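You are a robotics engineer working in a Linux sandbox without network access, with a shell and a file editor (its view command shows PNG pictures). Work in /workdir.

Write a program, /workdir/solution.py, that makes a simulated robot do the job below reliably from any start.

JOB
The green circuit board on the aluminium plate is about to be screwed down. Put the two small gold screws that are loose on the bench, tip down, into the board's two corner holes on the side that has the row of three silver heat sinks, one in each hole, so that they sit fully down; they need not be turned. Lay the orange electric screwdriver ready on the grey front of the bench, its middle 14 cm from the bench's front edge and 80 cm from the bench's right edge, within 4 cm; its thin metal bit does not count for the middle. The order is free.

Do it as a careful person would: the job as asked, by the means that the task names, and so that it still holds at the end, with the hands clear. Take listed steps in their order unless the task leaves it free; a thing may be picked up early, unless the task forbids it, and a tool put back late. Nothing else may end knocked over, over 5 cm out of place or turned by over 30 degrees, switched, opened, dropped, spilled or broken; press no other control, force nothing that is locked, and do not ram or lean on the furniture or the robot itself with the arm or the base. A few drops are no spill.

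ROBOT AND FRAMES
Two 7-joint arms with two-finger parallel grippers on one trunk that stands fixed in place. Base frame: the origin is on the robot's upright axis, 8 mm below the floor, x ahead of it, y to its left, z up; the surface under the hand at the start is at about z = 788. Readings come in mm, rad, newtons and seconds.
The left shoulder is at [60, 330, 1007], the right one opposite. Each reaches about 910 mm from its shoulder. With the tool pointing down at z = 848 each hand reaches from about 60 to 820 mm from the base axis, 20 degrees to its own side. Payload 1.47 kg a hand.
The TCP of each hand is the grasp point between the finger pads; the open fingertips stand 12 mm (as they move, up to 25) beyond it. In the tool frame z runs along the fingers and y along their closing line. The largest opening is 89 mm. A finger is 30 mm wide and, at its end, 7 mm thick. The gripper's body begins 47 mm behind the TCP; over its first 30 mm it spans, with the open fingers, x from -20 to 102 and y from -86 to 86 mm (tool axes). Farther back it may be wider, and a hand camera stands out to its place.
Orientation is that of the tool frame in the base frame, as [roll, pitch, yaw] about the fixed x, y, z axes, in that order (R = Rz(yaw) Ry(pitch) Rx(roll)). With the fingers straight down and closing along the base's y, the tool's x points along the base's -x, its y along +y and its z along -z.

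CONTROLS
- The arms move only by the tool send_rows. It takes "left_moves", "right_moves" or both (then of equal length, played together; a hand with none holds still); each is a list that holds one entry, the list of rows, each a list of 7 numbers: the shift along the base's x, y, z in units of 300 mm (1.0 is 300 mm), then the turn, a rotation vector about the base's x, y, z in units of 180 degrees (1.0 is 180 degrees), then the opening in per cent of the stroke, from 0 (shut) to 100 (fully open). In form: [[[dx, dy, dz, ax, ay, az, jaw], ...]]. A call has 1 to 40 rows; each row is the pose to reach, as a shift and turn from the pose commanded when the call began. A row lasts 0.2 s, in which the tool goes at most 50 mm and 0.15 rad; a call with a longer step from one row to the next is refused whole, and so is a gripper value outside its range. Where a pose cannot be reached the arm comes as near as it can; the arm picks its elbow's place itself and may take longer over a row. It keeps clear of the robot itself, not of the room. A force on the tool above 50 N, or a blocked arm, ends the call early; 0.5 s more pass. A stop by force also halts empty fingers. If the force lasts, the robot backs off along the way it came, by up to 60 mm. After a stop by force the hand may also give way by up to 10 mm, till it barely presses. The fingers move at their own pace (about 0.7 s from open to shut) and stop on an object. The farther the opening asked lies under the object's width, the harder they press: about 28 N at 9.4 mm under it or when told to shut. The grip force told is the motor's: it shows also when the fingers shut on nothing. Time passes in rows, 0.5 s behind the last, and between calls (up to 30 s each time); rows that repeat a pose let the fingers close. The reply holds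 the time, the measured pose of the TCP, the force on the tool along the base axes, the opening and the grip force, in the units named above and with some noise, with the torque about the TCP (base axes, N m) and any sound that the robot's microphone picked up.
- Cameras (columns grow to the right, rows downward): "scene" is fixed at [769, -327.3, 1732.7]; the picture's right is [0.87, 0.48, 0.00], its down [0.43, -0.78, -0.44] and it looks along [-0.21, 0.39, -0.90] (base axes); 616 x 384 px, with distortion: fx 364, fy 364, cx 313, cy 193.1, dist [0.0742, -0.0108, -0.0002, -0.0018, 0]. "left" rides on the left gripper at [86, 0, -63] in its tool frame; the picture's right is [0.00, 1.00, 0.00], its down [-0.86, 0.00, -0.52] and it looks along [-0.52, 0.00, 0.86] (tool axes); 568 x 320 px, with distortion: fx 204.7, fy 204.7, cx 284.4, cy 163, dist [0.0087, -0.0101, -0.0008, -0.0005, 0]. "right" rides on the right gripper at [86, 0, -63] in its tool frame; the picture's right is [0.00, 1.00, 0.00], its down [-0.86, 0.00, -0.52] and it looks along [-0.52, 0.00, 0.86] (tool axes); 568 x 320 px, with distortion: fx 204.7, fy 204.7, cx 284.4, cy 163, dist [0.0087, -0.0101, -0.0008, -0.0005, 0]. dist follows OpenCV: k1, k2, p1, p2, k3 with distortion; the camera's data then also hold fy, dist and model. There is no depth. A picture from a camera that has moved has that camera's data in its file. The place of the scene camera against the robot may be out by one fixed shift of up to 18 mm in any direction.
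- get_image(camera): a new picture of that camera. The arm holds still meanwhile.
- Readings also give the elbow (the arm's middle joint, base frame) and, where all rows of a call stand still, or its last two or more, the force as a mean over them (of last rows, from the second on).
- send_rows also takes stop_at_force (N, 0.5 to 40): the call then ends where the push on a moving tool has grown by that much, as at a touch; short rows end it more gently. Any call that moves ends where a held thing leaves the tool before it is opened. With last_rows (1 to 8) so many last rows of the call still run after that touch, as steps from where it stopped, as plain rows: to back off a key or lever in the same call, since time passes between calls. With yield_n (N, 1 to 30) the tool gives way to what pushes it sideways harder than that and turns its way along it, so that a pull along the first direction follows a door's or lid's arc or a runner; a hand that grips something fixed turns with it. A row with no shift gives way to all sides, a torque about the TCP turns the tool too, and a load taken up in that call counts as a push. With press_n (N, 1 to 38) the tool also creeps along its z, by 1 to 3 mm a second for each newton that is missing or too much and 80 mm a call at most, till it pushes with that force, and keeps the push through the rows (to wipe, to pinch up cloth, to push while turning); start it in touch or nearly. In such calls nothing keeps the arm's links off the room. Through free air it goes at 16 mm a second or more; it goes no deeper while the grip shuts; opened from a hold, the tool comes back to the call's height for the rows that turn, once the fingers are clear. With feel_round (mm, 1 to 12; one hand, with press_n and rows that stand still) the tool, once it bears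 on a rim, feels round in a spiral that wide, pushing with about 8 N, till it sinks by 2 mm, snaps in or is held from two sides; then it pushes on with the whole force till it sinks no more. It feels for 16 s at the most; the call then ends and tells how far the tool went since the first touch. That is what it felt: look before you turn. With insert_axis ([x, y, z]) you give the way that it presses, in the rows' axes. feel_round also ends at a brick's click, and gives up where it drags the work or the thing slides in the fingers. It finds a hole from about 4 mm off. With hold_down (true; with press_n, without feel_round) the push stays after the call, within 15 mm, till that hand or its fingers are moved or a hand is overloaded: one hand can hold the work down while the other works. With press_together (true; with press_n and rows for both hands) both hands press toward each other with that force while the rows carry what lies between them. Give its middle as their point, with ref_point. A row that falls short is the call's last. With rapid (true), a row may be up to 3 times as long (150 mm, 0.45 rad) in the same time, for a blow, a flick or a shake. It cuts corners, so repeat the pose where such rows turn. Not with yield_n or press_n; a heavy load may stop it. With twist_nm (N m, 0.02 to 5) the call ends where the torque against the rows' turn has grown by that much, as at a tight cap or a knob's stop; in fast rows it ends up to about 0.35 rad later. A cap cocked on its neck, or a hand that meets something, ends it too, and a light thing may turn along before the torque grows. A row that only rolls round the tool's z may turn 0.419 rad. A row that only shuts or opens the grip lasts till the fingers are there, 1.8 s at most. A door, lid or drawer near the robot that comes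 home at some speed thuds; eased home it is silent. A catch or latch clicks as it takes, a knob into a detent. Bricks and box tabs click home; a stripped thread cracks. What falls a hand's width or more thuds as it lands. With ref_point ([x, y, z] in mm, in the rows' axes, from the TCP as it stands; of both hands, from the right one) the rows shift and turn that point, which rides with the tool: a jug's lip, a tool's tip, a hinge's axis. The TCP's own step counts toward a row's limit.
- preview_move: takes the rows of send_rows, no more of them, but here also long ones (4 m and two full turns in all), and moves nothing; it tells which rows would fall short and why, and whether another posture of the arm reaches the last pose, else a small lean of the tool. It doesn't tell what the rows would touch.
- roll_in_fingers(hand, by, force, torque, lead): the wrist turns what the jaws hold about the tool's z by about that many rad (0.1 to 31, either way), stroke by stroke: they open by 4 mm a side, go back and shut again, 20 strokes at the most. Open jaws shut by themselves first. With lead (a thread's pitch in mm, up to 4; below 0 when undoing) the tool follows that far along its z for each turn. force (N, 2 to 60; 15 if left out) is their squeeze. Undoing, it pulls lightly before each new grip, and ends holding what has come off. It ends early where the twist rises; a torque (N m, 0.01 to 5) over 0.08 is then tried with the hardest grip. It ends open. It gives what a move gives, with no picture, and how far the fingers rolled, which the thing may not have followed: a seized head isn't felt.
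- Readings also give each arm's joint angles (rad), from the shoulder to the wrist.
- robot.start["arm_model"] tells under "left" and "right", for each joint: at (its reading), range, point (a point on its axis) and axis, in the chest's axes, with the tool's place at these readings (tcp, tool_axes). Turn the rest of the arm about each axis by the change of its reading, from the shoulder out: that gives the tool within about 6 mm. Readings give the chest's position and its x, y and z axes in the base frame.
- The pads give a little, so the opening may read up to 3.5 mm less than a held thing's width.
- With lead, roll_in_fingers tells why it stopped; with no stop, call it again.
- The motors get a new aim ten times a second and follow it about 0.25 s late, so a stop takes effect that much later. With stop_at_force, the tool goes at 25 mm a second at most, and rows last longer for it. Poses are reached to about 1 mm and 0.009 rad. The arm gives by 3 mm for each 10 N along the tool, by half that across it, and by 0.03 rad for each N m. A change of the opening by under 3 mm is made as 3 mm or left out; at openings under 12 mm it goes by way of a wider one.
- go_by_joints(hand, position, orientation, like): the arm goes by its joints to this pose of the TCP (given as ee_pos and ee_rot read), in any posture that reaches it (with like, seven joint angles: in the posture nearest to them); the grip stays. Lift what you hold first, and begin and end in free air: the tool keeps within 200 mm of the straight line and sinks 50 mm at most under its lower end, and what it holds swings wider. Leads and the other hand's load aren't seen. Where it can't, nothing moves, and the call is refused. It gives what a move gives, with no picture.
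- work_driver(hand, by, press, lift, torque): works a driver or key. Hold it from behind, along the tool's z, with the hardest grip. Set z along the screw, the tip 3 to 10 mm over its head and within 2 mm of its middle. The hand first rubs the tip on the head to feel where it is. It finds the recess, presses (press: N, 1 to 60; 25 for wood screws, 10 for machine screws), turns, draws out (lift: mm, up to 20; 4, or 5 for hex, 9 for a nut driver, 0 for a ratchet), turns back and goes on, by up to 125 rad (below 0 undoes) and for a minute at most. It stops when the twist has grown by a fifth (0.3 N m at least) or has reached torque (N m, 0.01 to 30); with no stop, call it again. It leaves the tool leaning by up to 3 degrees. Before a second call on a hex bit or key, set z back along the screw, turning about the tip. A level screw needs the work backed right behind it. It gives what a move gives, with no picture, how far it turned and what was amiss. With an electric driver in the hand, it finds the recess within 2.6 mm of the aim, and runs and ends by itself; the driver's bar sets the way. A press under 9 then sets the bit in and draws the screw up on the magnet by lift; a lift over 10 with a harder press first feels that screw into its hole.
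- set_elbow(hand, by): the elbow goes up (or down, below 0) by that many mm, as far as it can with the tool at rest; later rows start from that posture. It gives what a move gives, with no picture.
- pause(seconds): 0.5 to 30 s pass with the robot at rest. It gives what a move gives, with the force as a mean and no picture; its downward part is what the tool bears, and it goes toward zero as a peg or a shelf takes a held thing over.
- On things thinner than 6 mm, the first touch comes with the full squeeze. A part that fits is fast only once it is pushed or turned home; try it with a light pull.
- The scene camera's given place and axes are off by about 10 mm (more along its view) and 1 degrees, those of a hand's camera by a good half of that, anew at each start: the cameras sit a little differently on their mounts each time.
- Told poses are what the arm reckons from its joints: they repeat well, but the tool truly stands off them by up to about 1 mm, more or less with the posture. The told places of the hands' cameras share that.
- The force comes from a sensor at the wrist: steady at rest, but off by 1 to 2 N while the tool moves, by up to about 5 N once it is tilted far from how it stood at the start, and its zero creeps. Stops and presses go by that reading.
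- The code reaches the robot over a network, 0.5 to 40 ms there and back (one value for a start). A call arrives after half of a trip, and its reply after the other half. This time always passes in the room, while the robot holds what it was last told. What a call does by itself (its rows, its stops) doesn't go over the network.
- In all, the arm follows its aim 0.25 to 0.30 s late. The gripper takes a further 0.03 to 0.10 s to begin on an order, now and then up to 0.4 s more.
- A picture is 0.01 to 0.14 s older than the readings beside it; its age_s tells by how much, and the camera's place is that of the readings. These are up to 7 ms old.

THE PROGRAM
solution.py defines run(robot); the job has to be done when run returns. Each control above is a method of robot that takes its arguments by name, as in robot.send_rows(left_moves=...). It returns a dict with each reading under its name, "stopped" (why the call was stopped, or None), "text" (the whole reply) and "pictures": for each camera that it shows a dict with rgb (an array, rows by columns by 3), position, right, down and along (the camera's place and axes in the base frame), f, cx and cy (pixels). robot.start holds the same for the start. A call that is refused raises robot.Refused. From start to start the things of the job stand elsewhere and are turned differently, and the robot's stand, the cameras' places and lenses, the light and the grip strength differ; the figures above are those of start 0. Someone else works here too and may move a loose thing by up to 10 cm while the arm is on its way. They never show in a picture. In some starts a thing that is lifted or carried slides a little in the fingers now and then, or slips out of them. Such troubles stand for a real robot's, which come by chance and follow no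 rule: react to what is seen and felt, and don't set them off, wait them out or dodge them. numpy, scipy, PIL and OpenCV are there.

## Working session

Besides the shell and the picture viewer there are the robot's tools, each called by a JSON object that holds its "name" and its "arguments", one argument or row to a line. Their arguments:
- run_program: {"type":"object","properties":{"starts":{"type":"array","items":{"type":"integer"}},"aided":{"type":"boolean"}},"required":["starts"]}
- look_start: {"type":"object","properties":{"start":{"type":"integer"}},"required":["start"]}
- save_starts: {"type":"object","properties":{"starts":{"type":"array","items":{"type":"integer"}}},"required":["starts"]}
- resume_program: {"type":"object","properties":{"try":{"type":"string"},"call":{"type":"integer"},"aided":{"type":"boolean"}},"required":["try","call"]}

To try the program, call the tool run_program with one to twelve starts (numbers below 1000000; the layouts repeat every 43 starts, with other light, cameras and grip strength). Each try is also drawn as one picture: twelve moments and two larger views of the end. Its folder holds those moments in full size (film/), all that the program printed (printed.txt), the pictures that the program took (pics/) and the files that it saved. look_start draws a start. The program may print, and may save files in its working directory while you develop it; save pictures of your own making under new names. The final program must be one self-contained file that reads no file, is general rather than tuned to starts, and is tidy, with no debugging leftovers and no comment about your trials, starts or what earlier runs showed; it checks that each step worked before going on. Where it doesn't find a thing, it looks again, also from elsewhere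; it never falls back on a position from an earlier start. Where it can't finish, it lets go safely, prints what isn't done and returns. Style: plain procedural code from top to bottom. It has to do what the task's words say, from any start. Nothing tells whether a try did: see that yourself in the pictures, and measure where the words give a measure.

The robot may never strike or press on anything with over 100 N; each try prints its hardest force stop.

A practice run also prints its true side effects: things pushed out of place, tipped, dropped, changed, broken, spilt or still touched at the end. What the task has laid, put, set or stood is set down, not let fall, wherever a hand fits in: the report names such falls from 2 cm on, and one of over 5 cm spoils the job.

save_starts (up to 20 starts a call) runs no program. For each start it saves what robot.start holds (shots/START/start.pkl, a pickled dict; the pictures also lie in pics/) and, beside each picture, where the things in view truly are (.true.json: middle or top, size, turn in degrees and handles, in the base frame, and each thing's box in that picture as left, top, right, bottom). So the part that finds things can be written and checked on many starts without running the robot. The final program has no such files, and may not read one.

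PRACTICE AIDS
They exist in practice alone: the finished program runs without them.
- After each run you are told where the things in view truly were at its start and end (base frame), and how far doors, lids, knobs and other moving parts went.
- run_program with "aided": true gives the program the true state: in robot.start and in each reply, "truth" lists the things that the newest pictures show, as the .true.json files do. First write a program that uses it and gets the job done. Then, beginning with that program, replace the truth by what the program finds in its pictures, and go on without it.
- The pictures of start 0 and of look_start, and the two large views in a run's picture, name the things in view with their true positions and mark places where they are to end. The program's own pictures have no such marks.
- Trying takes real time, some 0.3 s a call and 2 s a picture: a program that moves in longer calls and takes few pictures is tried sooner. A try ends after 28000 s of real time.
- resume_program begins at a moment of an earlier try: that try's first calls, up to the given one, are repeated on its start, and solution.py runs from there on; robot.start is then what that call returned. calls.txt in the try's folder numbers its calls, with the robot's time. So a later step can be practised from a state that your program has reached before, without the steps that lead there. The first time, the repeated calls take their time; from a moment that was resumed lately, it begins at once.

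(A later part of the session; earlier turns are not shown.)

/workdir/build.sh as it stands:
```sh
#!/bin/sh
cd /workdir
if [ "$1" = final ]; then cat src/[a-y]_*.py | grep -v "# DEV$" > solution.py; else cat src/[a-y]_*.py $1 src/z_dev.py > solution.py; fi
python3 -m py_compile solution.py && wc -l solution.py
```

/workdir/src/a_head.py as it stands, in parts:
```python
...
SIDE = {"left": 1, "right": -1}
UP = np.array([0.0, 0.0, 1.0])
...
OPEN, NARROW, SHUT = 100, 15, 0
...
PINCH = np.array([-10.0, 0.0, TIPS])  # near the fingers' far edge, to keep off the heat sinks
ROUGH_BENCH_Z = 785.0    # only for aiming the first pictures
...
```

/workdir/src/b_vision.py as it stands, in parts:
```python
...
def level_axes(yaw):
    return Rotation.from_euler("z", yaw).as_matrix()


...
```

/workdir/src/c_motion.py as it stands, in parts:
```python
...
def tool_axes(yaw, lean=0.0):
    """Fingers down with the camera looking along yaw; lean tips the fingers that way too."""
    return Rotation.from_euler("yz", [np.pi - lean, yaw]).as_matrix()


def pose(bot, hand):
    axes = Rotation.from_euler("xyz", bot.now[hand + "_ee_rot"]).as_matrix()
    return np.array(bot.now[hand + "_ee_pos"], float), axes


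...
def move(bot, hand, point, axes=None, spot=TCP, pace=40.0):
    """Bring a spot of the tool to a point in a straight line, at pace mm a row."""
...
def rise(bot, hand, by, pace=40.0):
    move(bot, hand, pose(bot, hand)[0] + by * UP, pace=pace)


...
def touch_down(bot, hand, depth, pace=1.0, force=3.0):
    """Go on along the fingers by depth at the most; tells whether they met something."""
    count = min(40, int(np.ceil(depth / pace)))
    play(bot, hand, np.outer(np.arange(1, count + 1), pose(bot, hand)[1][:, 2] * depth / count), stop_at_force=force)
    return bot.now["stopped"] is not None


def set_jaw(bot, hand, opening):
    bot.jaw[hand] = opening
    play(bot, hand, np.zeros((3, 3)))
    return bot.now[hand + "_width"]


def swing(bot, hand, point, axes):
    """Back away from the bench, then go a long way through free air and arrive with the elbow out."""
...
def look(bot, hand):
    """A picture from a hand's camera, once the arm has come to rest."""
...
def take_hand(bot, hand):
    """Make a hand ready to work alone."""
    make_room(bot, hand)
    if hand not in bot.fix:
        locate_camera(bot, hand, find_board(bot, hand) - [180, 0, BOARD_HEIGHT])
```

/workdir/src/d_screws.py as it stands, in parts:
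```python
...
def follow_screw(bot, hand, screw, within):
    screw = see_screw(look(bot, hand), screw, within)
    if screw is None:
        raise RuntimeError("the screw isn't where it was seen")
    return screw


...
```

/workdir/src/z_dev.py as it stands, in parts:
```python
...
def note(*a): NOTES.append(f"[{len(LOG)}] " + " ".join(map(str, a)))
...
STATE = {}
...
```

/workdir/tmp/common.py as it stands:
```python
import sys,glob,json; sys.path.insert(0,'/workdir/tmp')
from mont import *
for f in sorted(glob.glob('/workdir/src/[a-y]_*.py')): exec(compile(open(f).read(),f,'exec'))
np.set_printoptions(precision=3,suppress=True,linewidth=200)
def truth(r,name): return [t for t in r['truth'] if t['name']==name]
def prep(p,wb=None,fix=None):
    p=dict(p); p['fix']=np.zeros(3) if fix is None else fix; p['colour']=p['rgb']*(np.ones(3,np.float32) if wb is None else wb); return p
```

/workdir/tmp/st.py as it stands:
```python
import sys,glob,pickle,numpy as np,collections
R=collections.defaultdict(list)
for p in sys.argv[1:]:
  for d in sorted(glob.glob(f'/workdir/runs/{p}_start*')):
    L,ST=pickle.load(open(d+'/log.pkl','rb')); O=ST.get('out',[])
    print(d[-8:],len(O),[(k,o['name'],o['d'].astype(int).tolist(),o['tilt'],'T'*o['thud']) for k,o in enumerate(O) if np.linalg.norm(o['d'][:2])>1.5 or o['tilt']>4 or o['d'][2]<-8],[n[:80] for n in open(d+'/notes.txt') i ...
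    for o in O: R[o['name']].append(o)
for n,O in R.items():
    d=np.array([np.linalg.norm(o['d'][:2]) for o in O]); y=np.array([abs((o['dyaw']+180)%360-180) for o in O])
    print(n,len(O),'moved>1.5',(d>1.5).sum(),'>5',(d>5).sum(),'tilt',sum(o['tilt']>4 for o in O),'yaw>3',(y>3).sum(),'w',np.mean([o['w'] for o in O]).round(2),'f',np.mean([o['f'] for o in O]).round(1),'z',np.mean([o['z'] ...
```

```bash
cd /workdir && python3 tmp/sum.py 018; python3 tmp/rel.py 018
```

```text
43: t=739 [ 1  0 -1]t0 none drv [17.  7. -0.] tilt 0 goal [7. 5. 1.] sinks [3] slide [0.2, 0.1, 0.2] feel [2.0] seat l [-1.8 -0.2]|l [-1.8 -0.2]|l [-1.8 -0.1]
     [238] TROUBLE no loose screw is to be seen
     [261] TROUBLE no loose screw is to be seen
     [284] TROUBLE no loose screw is to be seen
     [307] TROUBLE no loose screw is to be seen
     [330] TROUBLE no loose screw is to be seen
     [353] TROUBLE no loose screw is to be seen
     [376] TROUBLE no loose screw is to be seen
     [416] TROUBLE the right hand can't reach [ 503. -223.  823.]
     [489] TROUBLE no loose screw is to be seen
     [512] TROUBLE no loose screw is to be seen
     [535] TROUBLE no loose screw is to be seen
     [558] TROUBLE no loose screw is to be seen
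     [581] TROUBLE no loose screw is to be seen
     [604] TROUBLE no loose screw is to be seen
     [627] TROUBLE no loose screw is to be seen
44: t=348 [-1  0 -1]t0 [ 0  0 -1]t0 drv [11. 16.  0.] tilt 0 goal [ 7. 14.  0.] sinks [3] slide [0.7, 0.3] feel [2.0, 2.0] seat l [-1.2  0.2]|l [-1.2  0.4]|r [-1.  -0.2]|r [-0.9  0.1]|l [-1.   0.3]|r [-1.2 -0.1]
45: t=330 [ 1  0 -1]t0 [ 0  0 -1]t0 drv [ 8. 11. -0.] tilt 0 goal [ 6. 11. -0.] sinks [3] slide [0.5, 0.1] feel [2.1, 1.9] seat l [-1.3  0.2]|l [-1.1  0.1]|r [-0.9  0.3]|r [-0.5  0.5]|l [-0.9  0.1]|r [-0.5  0.2]
46: t=295 [ 0  0 -1]t0 [ 0  0 -1]t0 drv [ 188. -206.   -1.] tilt 0 sinks [3] slide [0.7, 0.2] feel [2.2, 2.2] seat l [-1.8  0.1]|l [-1.5  0.2]|r [-4.4 -0.3]|r [-0.9 -0.3]|r [-1.2 -0.3]|l [-1.5  0.2]|r [-1.  -0.4]
     [196] TROUBLE it found no way there; nothing moved
     [200] TROUBLE it found no way there; nothing moved
     [204] TROUBLE it found no way there; nothing moved
     [208] TROUBLE it found no way there; nothing moved
     [212] TROUBLE it found no way there; nothing moved
     [216] TROUBLE it found no way there; nothing moved
     [220] TROUBLE it found no way there; nothing moved
47: t=535 [ 0  0 -1]t0 [-9 -3 -9]t0 drv [15. 17.  0.] tilt 0 goal [11. 18. -1.] sinks [3] slide [0.5, 0.2] feel [2.1] seat l [-0.7 -0.7]|l [-1.  -0.3]|r [-4.6  0.5]|r [14.2 -2.6]|r [14.2 -2.8]|r [14.2 -2.5]|r [14.3 -2.6]|r [14.2 -2.8]|l [-0.8 -0.4]|r [14.3 -3.2]|r [14.5 -3.1]|r [14.7 -2.9]|r [14.3 -3.2]|r [14.3 -2.8]
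     [207] TROUBLE the screw isn't where it was seen
     [218] TROUBLE the fingers found no ground beside the screw
     [227] TROUBLE the fingers found no ground beside the screw
     [240] TROUBLE the fingers found no ground beside the screw
     [249] TROUBLE the fingers found no ground beside the screw
     [259] TROUBLE the fingers found no ground beside the screw
     [335] TROUBLE the fingers found no ground beside the screw
     [345] TROUBLE the fingers found no ground beside the screw
     [361] TROUBLE the fingers found no ground beside the screw
     [372] TROUBLE the fingers found no ground beside the screw
     [388] TROUBLE the fingers found no ground beside the screw
     [405] TROUBLE the right hand can't reach [ 673. -104.  780.]
     [406] TROUBLE the right hand was stopped: stopped in row 1 (right hand): the held thing left the tool; the commanded pose is now the measured one
48: t=283 [ 0  0 -1]t0 [ 0  1 -1]t0 drv [13. 12. -0.] tilt 0 goal [10. 11.  1.] sinks [3] slide [0.5, 0.3] feel [2.2, 2.3] seat l [-1.1  0.2]|l [-1.1  0.2]|r [-1.4  0.2]|r [-0.9 -0.1]|l [-1.3  0.2]|r [-1.2  0.1]
49: t=273 [ 0  0 -1]t0 [ 0 -1 -1]t0 drv [ 7. 12. -0.] tilt 0 goal [ 4. 11.  0.] sinks [3] slide [0.4, 0.2] feel [2.2, 2.1] seat l [-0.2  0.2]|l [-0.1  0.5]|r [-0.8 -0.2]|r [-1.   0.1]|l [-0.6  0.3]|r [-0.9  0. ]
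50: t=403 [ 0  0 -1]t0 [ 0  0 -1]t0 drv [11.  9.  0.] tilt 0 goal [9. 9. 0.] sinks [3] slide [0.7, 0.3] feel [2.2, 2.2] seat l [-4.1 -0.7]|l [-0.8  0.1]|l [-1.   0.4]|r [-4.4 -0.6]|r [-1.1 -0.3]|r [-1.  -0.1]|l [-0.6  0.1]|r [-1.2 -0. ]
51: t=534 [ 0 -1 -1]t0 [-1  0 -1]t0 drv [12. 10.  0.] tilt 0 goal [ 8.  8. -0.] sinks [3] slide [0.1, 0.8, 3.8, 0.7] feel [1.9, 2.1] seat l [-1.1 -0. ]|l [-1.4  0.1]|r [-0.7 -0.2]|r [-0.1 -0.3]|l [-0.9 -0.5]|r [-0.9 -0.2]
     [215] TROUBLE the screw isn't where it was seen
     [249] TROUBLE the screw slid in the fingers
53: t=335 [-1  0 -1]t0 [ 0 -1 -1]t0 drv [ 7. 10.  0.] tilt 0 goal [4. 8. 1.] sinks [3] slide [0.2, 0.5] feel [4.2, 2.3, 2.6] seat l [-4.  -0.3]|l [-0.4 -0.7]|l [-0.2 -0.8]|r [-1.2 -0.8]|r [-1.8 -1. ]|l [-0.9 -0.6]|r [-1.7 -0.8]
54: t=579 [-1  0 -1]t0 [13 27  1]t0 drv [ 6. 12. -1.] tilt 0 goal [ 3. 10.  0.] sinks [3] slide [0.2, 0.7] feel [2.3] seat l [-0.7  0.1]|l [-0.8  0.1]|l [-0.3 -0.1]
     [191] TROUBLE no loose screw is to be seen
     [214] TROUBLE no loose screw is to be seen
     [237] TROUBLE no loose screw is to be seen
     [260] TROUBLE no loose screw is to be seen
     [283] TROUBLE no loose screw is to be seen
     [306] TROUBLE no loose screw is to be seen
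     [381] TROUBLE no loose screw is to be seen
     [404] TROUBLE no loose screw is to be seen
     [427] TROUBLE no loose screw is to be seen
     [450] TROUBLE no loose screw is to be seen
     [473] TROUBLE no loose screw is to be seen
     [496] TROUBLE no loose screw is to be seen
     [519] TROUBLE no loose screw is to be seen
55: t=857 [-1  0 -1]t0 [-4 -1  9]t180 drv [ 4. 10.  0.] tilt 0 goal [1. 8. 1.] sinks [3] slide [0.3, 0.5, 3.3, 4.1, 4.8, 5.7, 4.2, 1.1] feel [2.1, 4.3, 4.3, 4.3, 4.3, 4.2] seat l [-0.2 -0.1]|l [-0.5  0.1]|l [-0.7  0.2]|r [-5.1 -3.9]|r [-2.9 -0.7]|r [-2.3 -0.8]|r [-2.7 -0.9]|r [-2.9 -0.7]|r [-2.5 -0.7]
     [181] TROUBLE the screw slid in the fingers
     [216] TROUBLE the screw slid in the fingers
     [249] TROUBLE the screw slid in the fingers
     [291] TROUBLE the screw slid in the fingers
     [327] TROUBLE the fingers got no hold of the screw
     [357] TROUBLE the screw slid in the fingers
018_start43 80 l l Fz 0.6 ([1, 0, 2], 0, -132) -> ([14, -6, 1], 0, -8) None
018_start43 131 l l Fz 0.5 ([1, 0, 2], 2, -94) -> ([-19, 2, -9], 0, 143)
018_start43 193 l l Fz 0.4 ([1, 0, 1], 0, 144) -> ([1, 0, -1], 0, 146)
018_start44 104 l l Fz 0.8 ([1, -1, 2], 0, -97) -> ([-1, 0, -1], 0, -98)
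018_start44 187 r r Fz 0.3 ([1, 0, 2], 0, -97) -> ([0, 0, -1], 0, -100)
018_start45 90 l l Fz 0.5 ([1, -1, 2], 2, -94) -> ([1, 0, -1], 0, -86)
018_start45 186 r r Fz 0.7 ([1, 0, 2], 1, -94) -> ([0, 0, -1], 0, -95)
018_start46 67 l l Fz 0.5 ([0, 0, 1], 0, -85) -> ([0, 0, -1], 0, -85)
018_start46 139 l r Fz 0.6 ([2, 0, 1], 0, -85) -> ([2, 0, 1], 0, -85)
018_start46 176 l r Fz 0.5 ([0, 0, 1], 1, -86) -> ([0, 0, -1], 0, -86)
018_start47 85 l l Fz 0.7 ([0, 0, 1], 2, -94) -> ([0, 0, -1], 0, -112)
018_start47 178 r r Fz 0.4 ([1, 0, 1], 1, -94) -> ([2, 0, 1], 6, -94)
018_start47 404 r r Fz 20.6 ([-9, -3, -9], 0, 75) -> ([-9, -3, -9], 0, 75)
018_start48 72 l l Fz 0.8 ([1, 0, 1], 2, -94) -> ([0, 0, -1], 0, -114)
018_start48 137 l r Fz 0.7 ([1, 0, 1], 1, -94) -> ([0, 1, -1], 0, -113)
018_start49 66 l l Fz 0.2 ([1, 1, 2], 1, -86) -> ([0, 0, -1], 0, -117)
018_start49 142 r r Fz 0.2 ([1, -1, 2], 1, -86) -> ([0, 0, 0], 2, -104) ([0, -1, -1], 0, -107)
018_start50 85 l l Fz 0.3 ([1, 0, 1], 2, -119) -> ([2, 0, 1], 6, -118)
018_start50 124 l l Fz 0.5 ([1, -1, 1], 6, -114) -> ([0, 0, -1], 0, -108)
018_start50 191 l r Fz 0.6 ([1, -1, 1], 0, -90) -> ([1, -1, 1], 0, -89)
018_start50 225 l r Fz 0.6 ([-1, -1, 1], 0, -131) -> ([0, 0, -1], 0, -129)
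018_start51 112 l l Fz 0.3 ([1, -1, 2], 2, -89) -> ([0, -1, -1], 0, -86)
018_start51 182 r r Fz 0.8 ([1, 0, 2], 1, -89) -> None
018_start51 251 r r Fz 0.9 ([-109, -6, -7], 72, 105) -> ([-108, -6, -10], 0, 104)
018_start51 320 r r Fz 0.9 ([0, 0, 2], 0, 108) -> ([-1, 0, -1], 0, 109)
018_start53 72 l l Fz 0.7 ([1, 0, 1], 2, -124) -> ([1, 0, 1], 0, -124) ([1, 0, 1], 1, -124) ([1, 0, 1], 0, -124)
018_start53 97 l l Fz 0.4 ([0, 0, 1], 0, -124) -> ([-1, 0, -1], 0, -104)
018_start53 169 l r Fz 0.7 ([1, 0, 1], 7, -88) -> ([1, 2, -1], 3, -84) ([0, 0, -1], 0, -101) ([0, -1, -1], 0, -101)
018_start54 74 l l Fz 0.7 ([1, 0, 1], 1, -92) -> ([-1, 0, -1], 0, -96)
018_start54 169 r r Fz 0.8 ([1, 0, 1], 2, -91) -> ([13, 27, 1], 0, 69) None
018_start55 75 l l Fz 0.2 ([1, -1, 1], 1, -93) -> ([-1, 0, -1], 0, -94)
018_start55 151 r r Fz 0.4 ([1, -1, 1], 1, -93) -> ([-47, -27, -3], 180, -62)
018_start55 183 r r Fz 0.6 ([-114, 2, -3], 178, -62) -> None
018_start55 218 r r Fz 0.3 ([-113, 1, -3], 175, -63) -> ([-113, 0, -3], 180, -63)
018_start55 251 r r Fz 0.1 ([-112, 1, -3], 178, -63) -> ([-112, 0, -3], 180, -63)
018_start55 293 r r Fz -0.1 ([-113, 1, -3], 176, -64) -> ([-113, 1, -3], 180, -64)
018_start55 359 r r Fz 0.0 ([-113, 1, -3], 178, -68) -> None
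018_start55 483 r r Fz -0.2 ([-3, -1, 9], 180, -73) -> ([-3, -1, 9], 180, -73)
018_start55 518 r r Fz 0.2 ([-4, -1, 9], 179, -73) -> ([-4, -1, 9], 180, -73)
018_start55 555 r r Fz 0.1 ([-3, -1, 9], 180, -73) -> ([-3, -1, 9], 180, -73)
018_start55 590 r r Fz 0.1 ([-3, -1, 9], 179, -73) -> ([-3, -1, 9], 180, -73)
018_start55 621 r r Fz 0.4 ([-4, -1, 9], 179, -73) -> ([-4, -1, 9], 180, -73)
018_start55 649 r r Fz 0.4 ([-4, -1, 9], 179, -73) -> ([-4, -1, 9], 180, -73)
```

```bash
cd /workdir && cat > tmp/exp5.py <<'E'
def run(robot):
    bot = SimpleNamespace(robot=robot, now=robot.start, jaw=dict.fromkeys(SIDE, OPEN), gain={}, fix={},
                          bench_z=ROUGH_BENCH_Z, row=None, holes={}, driver_place=None)
    hand = 'left'; take_hand(bot, hand); axes = tool_axes(0)
    o = np.array([t for t in robot.start['truth'] if t['name'] == 'grey bench front'][0]['top']); bot.bench_z = o[2]
    def tr(near):
        T = [t for t in bot.now['truth'] if t['name'] == 'board screw']
        if not T: return np.zeros(3), -1, 0
        t = min(T, key=lambda t: np.linalg.norm(t['centre'] - near)); return np.array(t['centre']), t['tilt'], t['yaw']
    out = STATE['out'] = []
    B = level_axes(np.radians([t for t in robot.start['truth'] if t['name'] == 'grey bench front'][0]['yaw'] + 90))
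    for n, s in enumerate([o + B @ [40, 30, 0], o + B @ [40, -140, 0]]):
        spot = PINCH
        swing(bot, hand, s + 170 * UP, axes); set_jaw(bot, hand, NARROW); low = None
        try:
            for k in range(45):
                h = 0.4 + k * 0.04
                if low is None:
                    screw = np.array([s[0], s[1], o[2] + 1])
                    move(bot, hand, screw, axes, spot=[0, 0, 60])
                    move(bot, hand, screw + 15 * UP, axes, spot, pace=20)
                    screw = follow_screw(bot, hand, screw, 8)
                    move(bot, hand, screw + 3.5 * UP, axes, spot, pace=5)
                    touch_down(bot, hand, 9, .7); low = pose(bot, hand)[0]; s0 = tr(s)[0]
                else:
                    move(bot, hand, low + 4 * UP, axes); touch_down(bot, hand, 7, .7)
                w = set_jaw(bot, hand, SHUT); z0 = pose(bot, hand)[0][2]
                rise(bot, hand, 6, pace=3)
                move(bot, hand, low + h * UP, axes, pace=1.5)
                a = tr(s); z = pose(bot, hand)[0][2] - z0
                set_jaw(bot, hand, NARROW); b = tr(s); heard = 'thud' in bot.now['text']
                out.append(dict(name=round(z * 3) / 3, w=w, f=0, z=z, a=a[0] - s0, t0=a[1], d=b[0] - a[0], tilt=b[1], dyaw=b[2] - a[2], thud=heard))
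                s = b[0]
                if b[1] > 20 or b[1] < 0 or np.linalg.norm(s - s0) > 80 or s[2] < s0[2] - 5: break
                if np.linalg.norm((s - s0)[:2]) > 1.5: low = None; rise(bot, hand, 15)
        except (RuntimeError, robot.Refused) as e: note('TROUBLE', e)
    swing(bot, hand, [150, 600, 1060], tool_axes(1.8, -0.2)); look(bot, hand)
E
./build.sh tmp/exp5.py; sed -i 's/for n,O in R.items():/for n,O in sorted(R.items()):/; s/(k,o\[.name.\],/(k,round(o["z"],2),/' tmp/st.py
```

```text
816 solution.py
```

{"name": "run_program", "arguments": {
  "starts": [0,9,16,54],
  "aided": true
}}

```text
start 0: the program ran to its end; ended at 175 s after 133 calls; force stops 0; side effects: set screw does not stay where it was left; picture: runs/019_start0/film.png
truly, at the start (base frame, mm): near left screw hole top [707.0, 196.0, 797.0], turned -94.0 degrees; near right screw hole top [704.0, 29.0, 797.0], turned -94.0 degrees; electric screwdriver middle [589.0, -227.0, 810.0], turned -95.0 degrees; grey bench front top [480.0, 275.0, 788.0], turned -94.0 degrees; direction switch middle [586.0, -223.0, 834.0], slid to 0.0 (shut 0.0, open 9.0); torque ring middle [596.0, -126.0, 810.0], turned to -0.0 degrees (shut -60.0, open 60.0); screwdriver bit middle [600.0, -85.0, 810.0], turned to -0.0 degrees (shut 0.0, open 360.0); screwdriver trigger middle [616.0, -183.0, 810.0], turned to -0.0 degrees (shut 0.0, open 6.0); air screwdriver bit middle [768.0, -116.0, 796.0], turned to 0.0 degrees (shut 0.0, open 360.0); aluminium chassis plate middle [797.0, 86.0, 835.0], turned -91.0 degrees
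truly, at the end (base frame, mm): near left screw hole top [707.0, 196.0, 797.0], turned -94.0 degrees; near right screw hole top [704.0, 29.0, 797.0], turned -94.0 degrees; electric screwdriver middle [589.0, -227.0, 810.0], turned -95.0 degrees; grey bench front top [480.0, 275.0, 788.0], turned -94.0 degrees; direction switch middle [586.0, -223.0, 834.0], slid to 0.0 (shut 0.0, open 9.0)
truly, parts that move: direction switch slides from 0 (shut) to 9 (open) mm: 0 at the start, 0 to 0 on the way, 0 at the end; torque ring turns from -60 (shut) to 60 (open) degrees: -0 at the start, -0 to -0 on the way, -0 at the end; screwdriver bit turns from 0 (shut) to 360 (open) degrees: -0 at the start, -0 to -0 on the way, -0 at the end; screwdriver trigger turns from 0 (shut) to 6 (open) degrees: -0 at the start, -0 to -0 on the way, -0 at the end; air screwdriver bit turns from 0 (shut) to 360 (open) degrees: 0 at the start, 0 to 0 on the way, 0 at the end

start 9: the program ran to its end; ended at 296 s after 227 calls; force stops 0; side effects: set screw on the floor; picture: runs/019_start9/film.png
truly, at the start (base frame, mm): near left screw hole top [713.0, 174.0, 786.0], turned -87.0 degrees; near right screw hole top [730.0, 8.0, 786.0], turned -87.0 degrees; electric screwdriver middle [653.0, -230.0, 798.0], turned -168.0 degrees; grey bench front top [477.0, 224.0, 776.0], turned -87.0 degrees; direction switch middle [656.0, -226.0, 823.0], slid to 0.0 (shut 0.0, open 9.0); screwdriver trigger middle [704.0, -243.0, 798.0], turned to -0.0 degrees (shut 0.0, open 6.0); torque ring middle [752.0, -207.0, 798.0], turned to 0.0 degrees (shut -60.0, open 60.0); screwdriver bit middle [792.0, -199.0, 798.0], turned to -0.0 degrees (shut 0.0, open 360.0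); bright blue parts bin middle [650.0, 478.0, 799.0], turned -89.0 degrees; air screwdriver bit middle [811.0, -128.0, 785.0], turned to 0.0 degrees (shut 0.0, open 360.0)
truly, at the end (base frame, mm): near left screw hole top [713.0, 174.0, 786.0], turned -87.0 degrees; near right screw hole top [730.0, 8.0, 786.0], turned -87.0 degrees; electric screwdriver middle [653.0, -230.0, 798.0], turned -168.0 degrees; grey bench front top [477.0, 224.0, 776.0], turned -87.0 degrees
truly, parts that move: direction switch slides from 0 (shut) to 9 (open) mm: 0 at the start, 0 to 0 on the way, 0 at the end; screwdriver trigger turns from 0 (shut) to 6 (open) degrees: -0 at the start, -0 to -0 on the way, -0 at the end; torque ring turns from -60 (shut) to 60 (open) degrees: 0 at the start, 0 to 0 on the way, 0 at the end; screwdriver bit turns from 0 (shut) to 360 (open) degrees: -0 at the start, -0 to -0 on the way, -0 at the end; air screwdriver bit turns from 0 (shut) to 360 (open) degrees: 0 at the start, 0 to 0 on the way, 0 at the end

start 16: the program ran to its end; ended at 533 s after 405 calls; force stops 0; side effects: set screw was dropped, not set down; set screw was dropped, not set down; picture: runs/019_start16/film.png
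truly, at the start (base frame, mm): near left screw hole top [680.0, 151.0, 787.0], turned -85.0 degrees; near right screw hole top [703.0, -14.0, 787.0], turned -85.0 degrees; electric screwdriver middle [647.0, -297.0, 800.0], turned -156.0 degrees; grey bench front top [443.0, 193.0, 778.0], turned -85.0 degrees; screwdriver trigger middle [699.0, -298.0, 800.0], turned to -0.0 degrees (shut 0.0, open 6.0); torque ring middle [738.0, -253.0, 800.0], turned to 0.0 degrees (shut -60.0, open 60.0); screwdriver bit middle [775.0, -237.0, 800.0], turned to -0.0 degrees (shut 0.0, open 360.0)
truly, at the end (base frame, mm): near left screw hole top [680.0, 151.0, 787.0], turned -85.0 degrees; near right screw hole top [703.0, -14.0, 787.0], turned -85.0 degrees; electric screwdriver middle [647.0, -297.0, 800.0], turned -156.0 degrees; grey bench front top [443.0, 193.0, 778.0], turned -85.0 degrees; direction switch middle [649.0, -293.0, 824.0], slid to 0.0 (shut 0.0, open 9.0)
truly, parts that move: screwdriver trigger turns from 0 (shut) to 6 (open) degrees: -0 at the start, -0 to -0 on the way, -0 at the end; torque ring turns from -60 (shut) to 60 (open) degrees: 0 at the start, 0 to 0 on the way, 0 at the end; screwdriver bit turns from 0 (shut) to 360 (open) degrees: -0 at the start, -0 to -0 on the way, -0 at the end; direction switch slides from 0 (shut) to 9 (open) mm: 0 at the start, 0 to 0 on the way, 0 at the end; air screwdriver bit turns from 0 (shut) to 360 (open) degrees: 0 at the start, 0 to 0 on the way, 0 at the end

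start 54: the program ran to its end; ended at 455 s after 338 calls; force stops 0; side effects: none; picture: runs/019_start54/film.png
truly, at the start (base frame, mm): near left screw hole top [724.0, 84.0, 783.0], turned -91.0 degrees; near right screw hole top [729.0, -83.0, 783.0], turned -91.0 degrees; electric screwdriver middle [699.0, -343.0, 795.0], turned -57.0 degrees; grey bench front top [493.0, 151.0, 774.0], turned -91.0 degrees; screwdriver bit middle [618.0, -226.0, 795.0], turned to -0.0 degrees (shut 0.0, open 360.0); torque ring middle [641.0, -260.0, 795.0], turned to -0.0 degrees (shut -60.0, open 60.0); screwdriver trigger middle [692.0, -291.0, 795.0], turned to -0.0 degrees (shut 0.0, open 6.0)
truly, at the end (base frame, mm): near left screw hole top [724.0, 84.0, 783.0], turned -91.0 degrees; near right screw hole top [729.0, -83.0, 783.0], turned -91.0 degrees; electric screwdriver middle [699.0, -343.0, 795.0], turned -57.0 degrees; grey bench front top [493.0, 151.0, 774.0], turned -91.0 degrees
truly, parts that move: screwdriver bit turns from 0 (shut) to 360 (open) degrees: -0 at the start, -0 to -0 on the way, -0 at the end; torque ring turns from -60 (shut) to 60 (open) degrees: -0 at the start, -0 to -0 on the way, -0 at the end; screwdriver trigger turns from 0 (shut) to 6 (open) degrees: -0 at the start, -0 to -0 on the way, -0 at the end; air screwdriver bit turns from 0 (shut) to 360 (open) degrees: 0 at the start, 0 to 0 on the way, 0 at the end; direction switch slides from 0 (shut) to 9 (open) mm: 0 at the start, 0 to 0 on the way, 0 at the end
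```

```bash
cd /workdir && python3 tmp/st.py 019 | sed 's/np.float64//g' | cut -c1-400
```

```text
9_start0 15 [(10, (1.5), [0, -2, -21], 5, ''), (14, (0.6), [-60, 75, 4], 80, 'T')] []
_start16 57 [(26, (1.8), [28, -45, 6], 180, 'T'), (56, (1.6), [12, 125, 6], 180, 'T')] []
_start54 50 [(22, (2.2), [-12, 3, 3], 80, ''), (49, (1.7), [32, 13, 3], 80, '')] []
9_start9 29 [(19, (2.1), [5, -167, -2], 0, ''), (28, (0.9), [14, -6, 7], 148, '')] []
0.0 11 moved>1.5 0 >5 0 tilt 0 yaw>3 0 w 7.11 f 0.0 z -0.0 held 0.4
0.3333333333333333 17 moved>1.5 0 >5 0 tilt 0 yaw>3 0 w 7.14 f 0.0 z 0.3 held 0.8
0.6666666666666666 45 moved>1.5 1 >5 1 tilt 1 yaw>3 1 w 7.14 f 0.0 z 0.7 held 1.0
1.0 39 moved>1.5 1 >5 1 tilt 1 yaw>3 1 w 7.15 f 0.0 z 1.0 held 1.2
1.3333333333333333 26 moved>1.5 1 >5 0 tilt 1 yaw>3 0 w 7.15 f 0.0 z 1.3 held 1.8
1.6666666666666667 9 moved>1.5 3 >5 3 tilt 3 yaw>3 3 w 7.13 f 0.0 z 1.7 held 2.0
2.0 2 moved>1.5 1 >5 1 tilt 0 yaw>3 1 w 7.2 f 0.0 z 2.0 held 2.0
2.3333333333333335 2 moved>1.5 1 >5 1 tilt 1 yaw>3 1 w 7.2 f 0.0 z 2.2 held 2.0
```

```bash
cd /workdir && ls && ls src tmp && cat build.sh && cat src/a_head.py && cat src/c_motion.py
```

```text
__pycache__
build.sh
lib0.py
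pics
runs
shots
solution.py
src
start0
tmp
vis0.py
src:
a_head.py
b_vision.py
c_motion.py
d_screws.py
e_driver.py
f_run.py
z_dev.py

tmp:
X0.pkl
a.py
b.py
cal.pkl
common.py
exp1.py
exp2.py
exp3.py
exp4.py
exp5.py
fing.py
fit.py
fit2.py
ins.pkl
ins.py
kin.py
l2.py
log.py
m.png
m1.png
mont.py
pics.py
rel.py
s.png
st.py
sum.py
#!/bin/sh
cd /workdir
if [ "$1" = final ]; then cat src/[a-y]_*.py | grep -v "# DEV$" > solution.py; else cat src/[a-y]_*.py $1 src/z_dev.py > solution.py; fi
python3 -m py_compile solution.py && wc -l solution.py
"""Put the two loose screws into the board's corner holes and lay the electric driver ready.

Lengths are in mm and angles in rad, in the base frame unless a name or comment says otherwise.
"""
from types import SimpleNamespace

import cv2
import numpy as np
from scipy import ndimage
from scipy.optimize import least_squares
from scipy.spatial.transform import Rotation
from scipy.stats import siegelslopes

# The robot
SIDE = {"left": 1, "right": -1}
UP = np.array([0.0, 0.0, 1.0])
SHOULDER_X, SHOULDER_Y = 60.0, 330.0
ELBOW_OUT = [-1.2, 0.8, 1.6, 2.0, -0.8, 1.2, -2.2]  # leaves shoulder and wrist room to turn
REACH = 705.0            # level distance from the shoulder with the tool upright
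WRIST_TO_TIPS = 272.0
OPEN, NARROW, SHUT = 100, 15, 0
TIPS = 24.7              # fingertips beyond the TCP when nearly shut
TIPS_OPEN = 12.0
TCP = np.zeros(3)
PINCH = np.array([-10.0, 0.0, TIPS])  # near the fingers' far edge, to keep off the heat sinks
ROUGH_BENCH_Z = 785.0    # only for aiming the first pictures

# The things
CORNERS = {"left": 0, "right": 2}  # their places in the board's row of three holes
HOLE_SPAN = 167.0        # between the corner holes
BOARD_HEIGHT = 10.5      # the holes' solder rings over the bench
RIM = 1.5                # fingertips that rest on the board, over the rings
SINK_HEIGHT = 56.0       # the heat sinks' tops over the board
HEAD_HEIGHT = 0.8        # where a standing screw's gold patch appears, over its seat
SHANK = 8.0              # a held screw's tip beyond the fingertips
FAR_SIDE = 1.1           # so far past its middle, the hole's wall steadies a screw as it is let go
SEATED = 3.0             # the head of a screw that is fully down stands less high over the board
DRIVER_RADIUS = 22.0
ORANGE_TO_MIDDLE = 42.0  # from the middle of the orange housing to that of the whole driver
GRIP_TO_MIDDLE = 12.0    # keeps the fingers behind the driver's trigger
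FROM_FRONT, FROM_RIGHT = 140.0, 800.0
TRIES = 7


# ---------------------------------------------------------------- moving and looking
# "bot" holds the robot, its newest readings and all that has been measured so far.

def tool_axes(yaw, lean=0.0):
    """Fingers down with the camera looking along yaw; lean tips the fingers that way too."""
    return Rotation.from_euler("yz", [np.pi - lean, yaw]).as_matrix()


def pose(bot, hand):
    axes = Rotation.from_euler("xyz", bot.now[hand + "_ee_rot"]).as_matrix()
    return np.array(bot.now[hand + "_ee_pos"], float), axes


def where(bot, hand, spot):
    """The base-frame place of a spot that is given in the tool frame."""
    tcp, axes = pose(bot, hand)
    return tcp + np.asarray(spot) @ axes.T


def from_shoulder(hand, point):
    """Level distance and direction of a point from a shoulder."""
    x, y = point[0] - SHOULDER_X, point[1] - SIDE[hand] * SHOULDER_Y
    return np.hypot(x, y), np.arctan2(y, x)


def within_reach(hand, point):
    distance, direction = from_shoulder(hand, point)
    return point - max(0.0, distance - REACH + 60) * heading(direction)


def play(bot, hand, shifts, turns=0.0, **options):
    shifts = np.asarray(shifts, float)
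    jaws = np.full(len(shifts), bot.jaw[hand])
    rows = np.column_stack([shifts / 300, np.broadcast_to(turns, shifts.shape) / np.pi, jaws])
    bot.now = bot.robot.send_rows(**{hand + "_moves": [rows.tolist()]}, **options)


def move(bot, hand, point, axes=None, spot=TCP, pace=40.0):
    """Bring a spot of the tool to a point in a straight line, at pace mm a row."""
    for _ in range(3):
        tcp, now = pose(bot, hand)
        axes = now if axes is None else axes
        shift, turn = point - axes @ spot - tcp, Rotation.from_matrix(axes @ now.T).as_rotvec()
        count = min(40, 1 + int(max(np.linalg.norm(shift), 330 * np.linalg.norm(turn)) / pace))
        part = np.arange(1, count + 1)[:, None] / count
        play(bot, hand, part * shift, part * turn)
        if bot.now["stopped"]:
            raise RuntimeError(f"the {hand} hand was stopped: {bot.now['stopped']}")
        if np.linalg.norm(where(bot, hand, spot) - point) < 4:
            return
    raise RuntimeError(f"the {hand} hand can't reach {np.round(point)}")


def rise(bot, hand, by, pace=40.0):
    move(bot, hand, pose(bot, hand)[0] + by * UP, pace=pace)


def settle(bot, hand, point, spot):
    """Bring a spot exactly over a point. The arm ignores tiny steps, so each is made as a hop."""
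    for _ in range(8):
        error = point - where(bot, hand, spot)
        if np.linalg.norm(error[:2]) < 0.25 and abs(error[2]) < 1:
            return
        play(bot, hand, 0.6 * error + np.outer([3, 3, 3, 0, 0, 0], UP))


def touch_down(bot, hand, depth, pace=1.0, force=3.0):
    """Go on along the fingers by depth at the most; tells whether they met something."""
    count = min(40, int(np.ceil(depth / pace)))
    play(bot, hand, np.outer(np.arange(1, count + 1), pose(bot, hand)[1][:, 2] * depth / count), stop_at_force=force)
    return bot.now["stopped"] is not None


def set_jaw(bot, hand, opening):
    bot.jaw[hand] = opening
    play(bot, hand, np.zeros((3, 3)))
    return bot.now[hand + "_width"]


def swing(bot, hand, point, axes):
    """Back away from the bench, then go a long way through free air and arrive with the elbow out."""
    tcp, _ = pose(bot, hand)
    if tcp[2] < bot.bench_z + 160:
        rise(bot, hand, 25, pace=10)
        move(bot, hand, np.array([0.8 * tcp[0] + 80, tcp[1], bot.bench_z + 180]))
    bot.now = bot.robot.go_by_joints(
        hand=hand, position=np.asarray(point, float).tolist(),
        orientation=Rotation.from_matrix(axes).as_euler("xyz").tolist(), like=ELBOW_OUT)
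    if bot.now["stopped"]:
        raise RuntimeError(f"the {hand} hand was stopped: {bot.now['stopped']}")


def make_room(bot, for_hand=None):
    """Take every other hand out of the way, to its own side."""
    for hand in sorted(SIDE, key=lambda hand: -SIDE[hand] * pose(bot, hand)[0][1]):
        rest = [330, SIDE[hand] * 450, bot.bench_z + 275]
        if hand != for_hand and np.linalg.norm(pose(bot, hand)[0] - rest) > 30:
            swing(bot, hand, rest, tool_axes(SIDE[hand] * 0.8))


def let_go(bot):
    """Set down whatever a hand holds, and open the fingers."""
    for hand in SIDE:
        if bot.jaw[hand] == SHUT:
            width = set_jaw(bot, hand, SHUT)
            if width > 2:
                touch_down(bot, hand, max(10, pose(bot, hand)[0][2] - bot.bench_z - 15))
            set_jaw(bot, hand, NARROW if width < 10 else OPEN)


def look(bot, hand):
    """A picture from a hand's camera, once the arm has come to rest."""
    bot.now = bot.robot.pause(seconds=0.6)
    pic = dict(bot.robot.get_image(camera=hand)["pictures"][hand])
    if hand not in bot.gain:
        bot.gain[hand] = grey_balance(pic)
    pic.update(fix=bot.fix.get(hand, np.zeros(3)), colour=pic["rgb"] * bot.gain[hand])
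    return pic


def find_board(bot, hand):
    for x, y in ((420, 100), (480, -20), (480, 220), (380, 0)):
        swing(bot, hand, [x, y, bot.bench_z + 215], tool_axes(0, 0.2))
        board = see_board(look(bot, hand), bot.bench_z + BOARD_HEIGHT)
        if board is not None:
            return board
    raise RuntimeError("the circuit board is nowhere to be seen")


def locate_camera(bot, hand, over):
    """Find how far a camera sits off its told place, from the fingertips seen against bare bench."""
    swing(bot, hand, over + 200 * UP, tool_axes(0))
    for back, aside in ((0, 0), (30, 40), (60, -40), (20, 80)):
        move(bot, hand, over + [-back, aside, 100])
        sightings = []
        for opening, tips in ((OPEN, TIPS_OPEN), (NARROW, TIPS)):
            half = set_jaw(bot, hand, opening) / 2 + 4.5
            pic = look(bot, hand)
            corners = where(bot, hand, [[15, -half, tips], [15, half, tips]])
            sightings.append((pic, corners, see_fingertips(pic)))
        if all(seen is not None for _, _, seen in sightings):
            fit = least_squares(lambda fix: np.ravel(
                [project({**pic, "fix": fix}, corners) - seen for pic, corners, seen in sightings]), np.zeros(3))
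            if np.abs(fit.fun).max() < 2.5:
                bot.fix[hand] = fit.x
                return
    raise RuntimeError(f"the {hand} camera doesn't show the fingertips clearly")


def take_hand(bot, hand):
    """Make a hand ready to work alone."""
    make_room(bot, hand)
    if hand not in bot.fix:
        locate_camera(bot, hand, find_board(bot, hand) - [180, 0, BOARD_HEIGHT])
```

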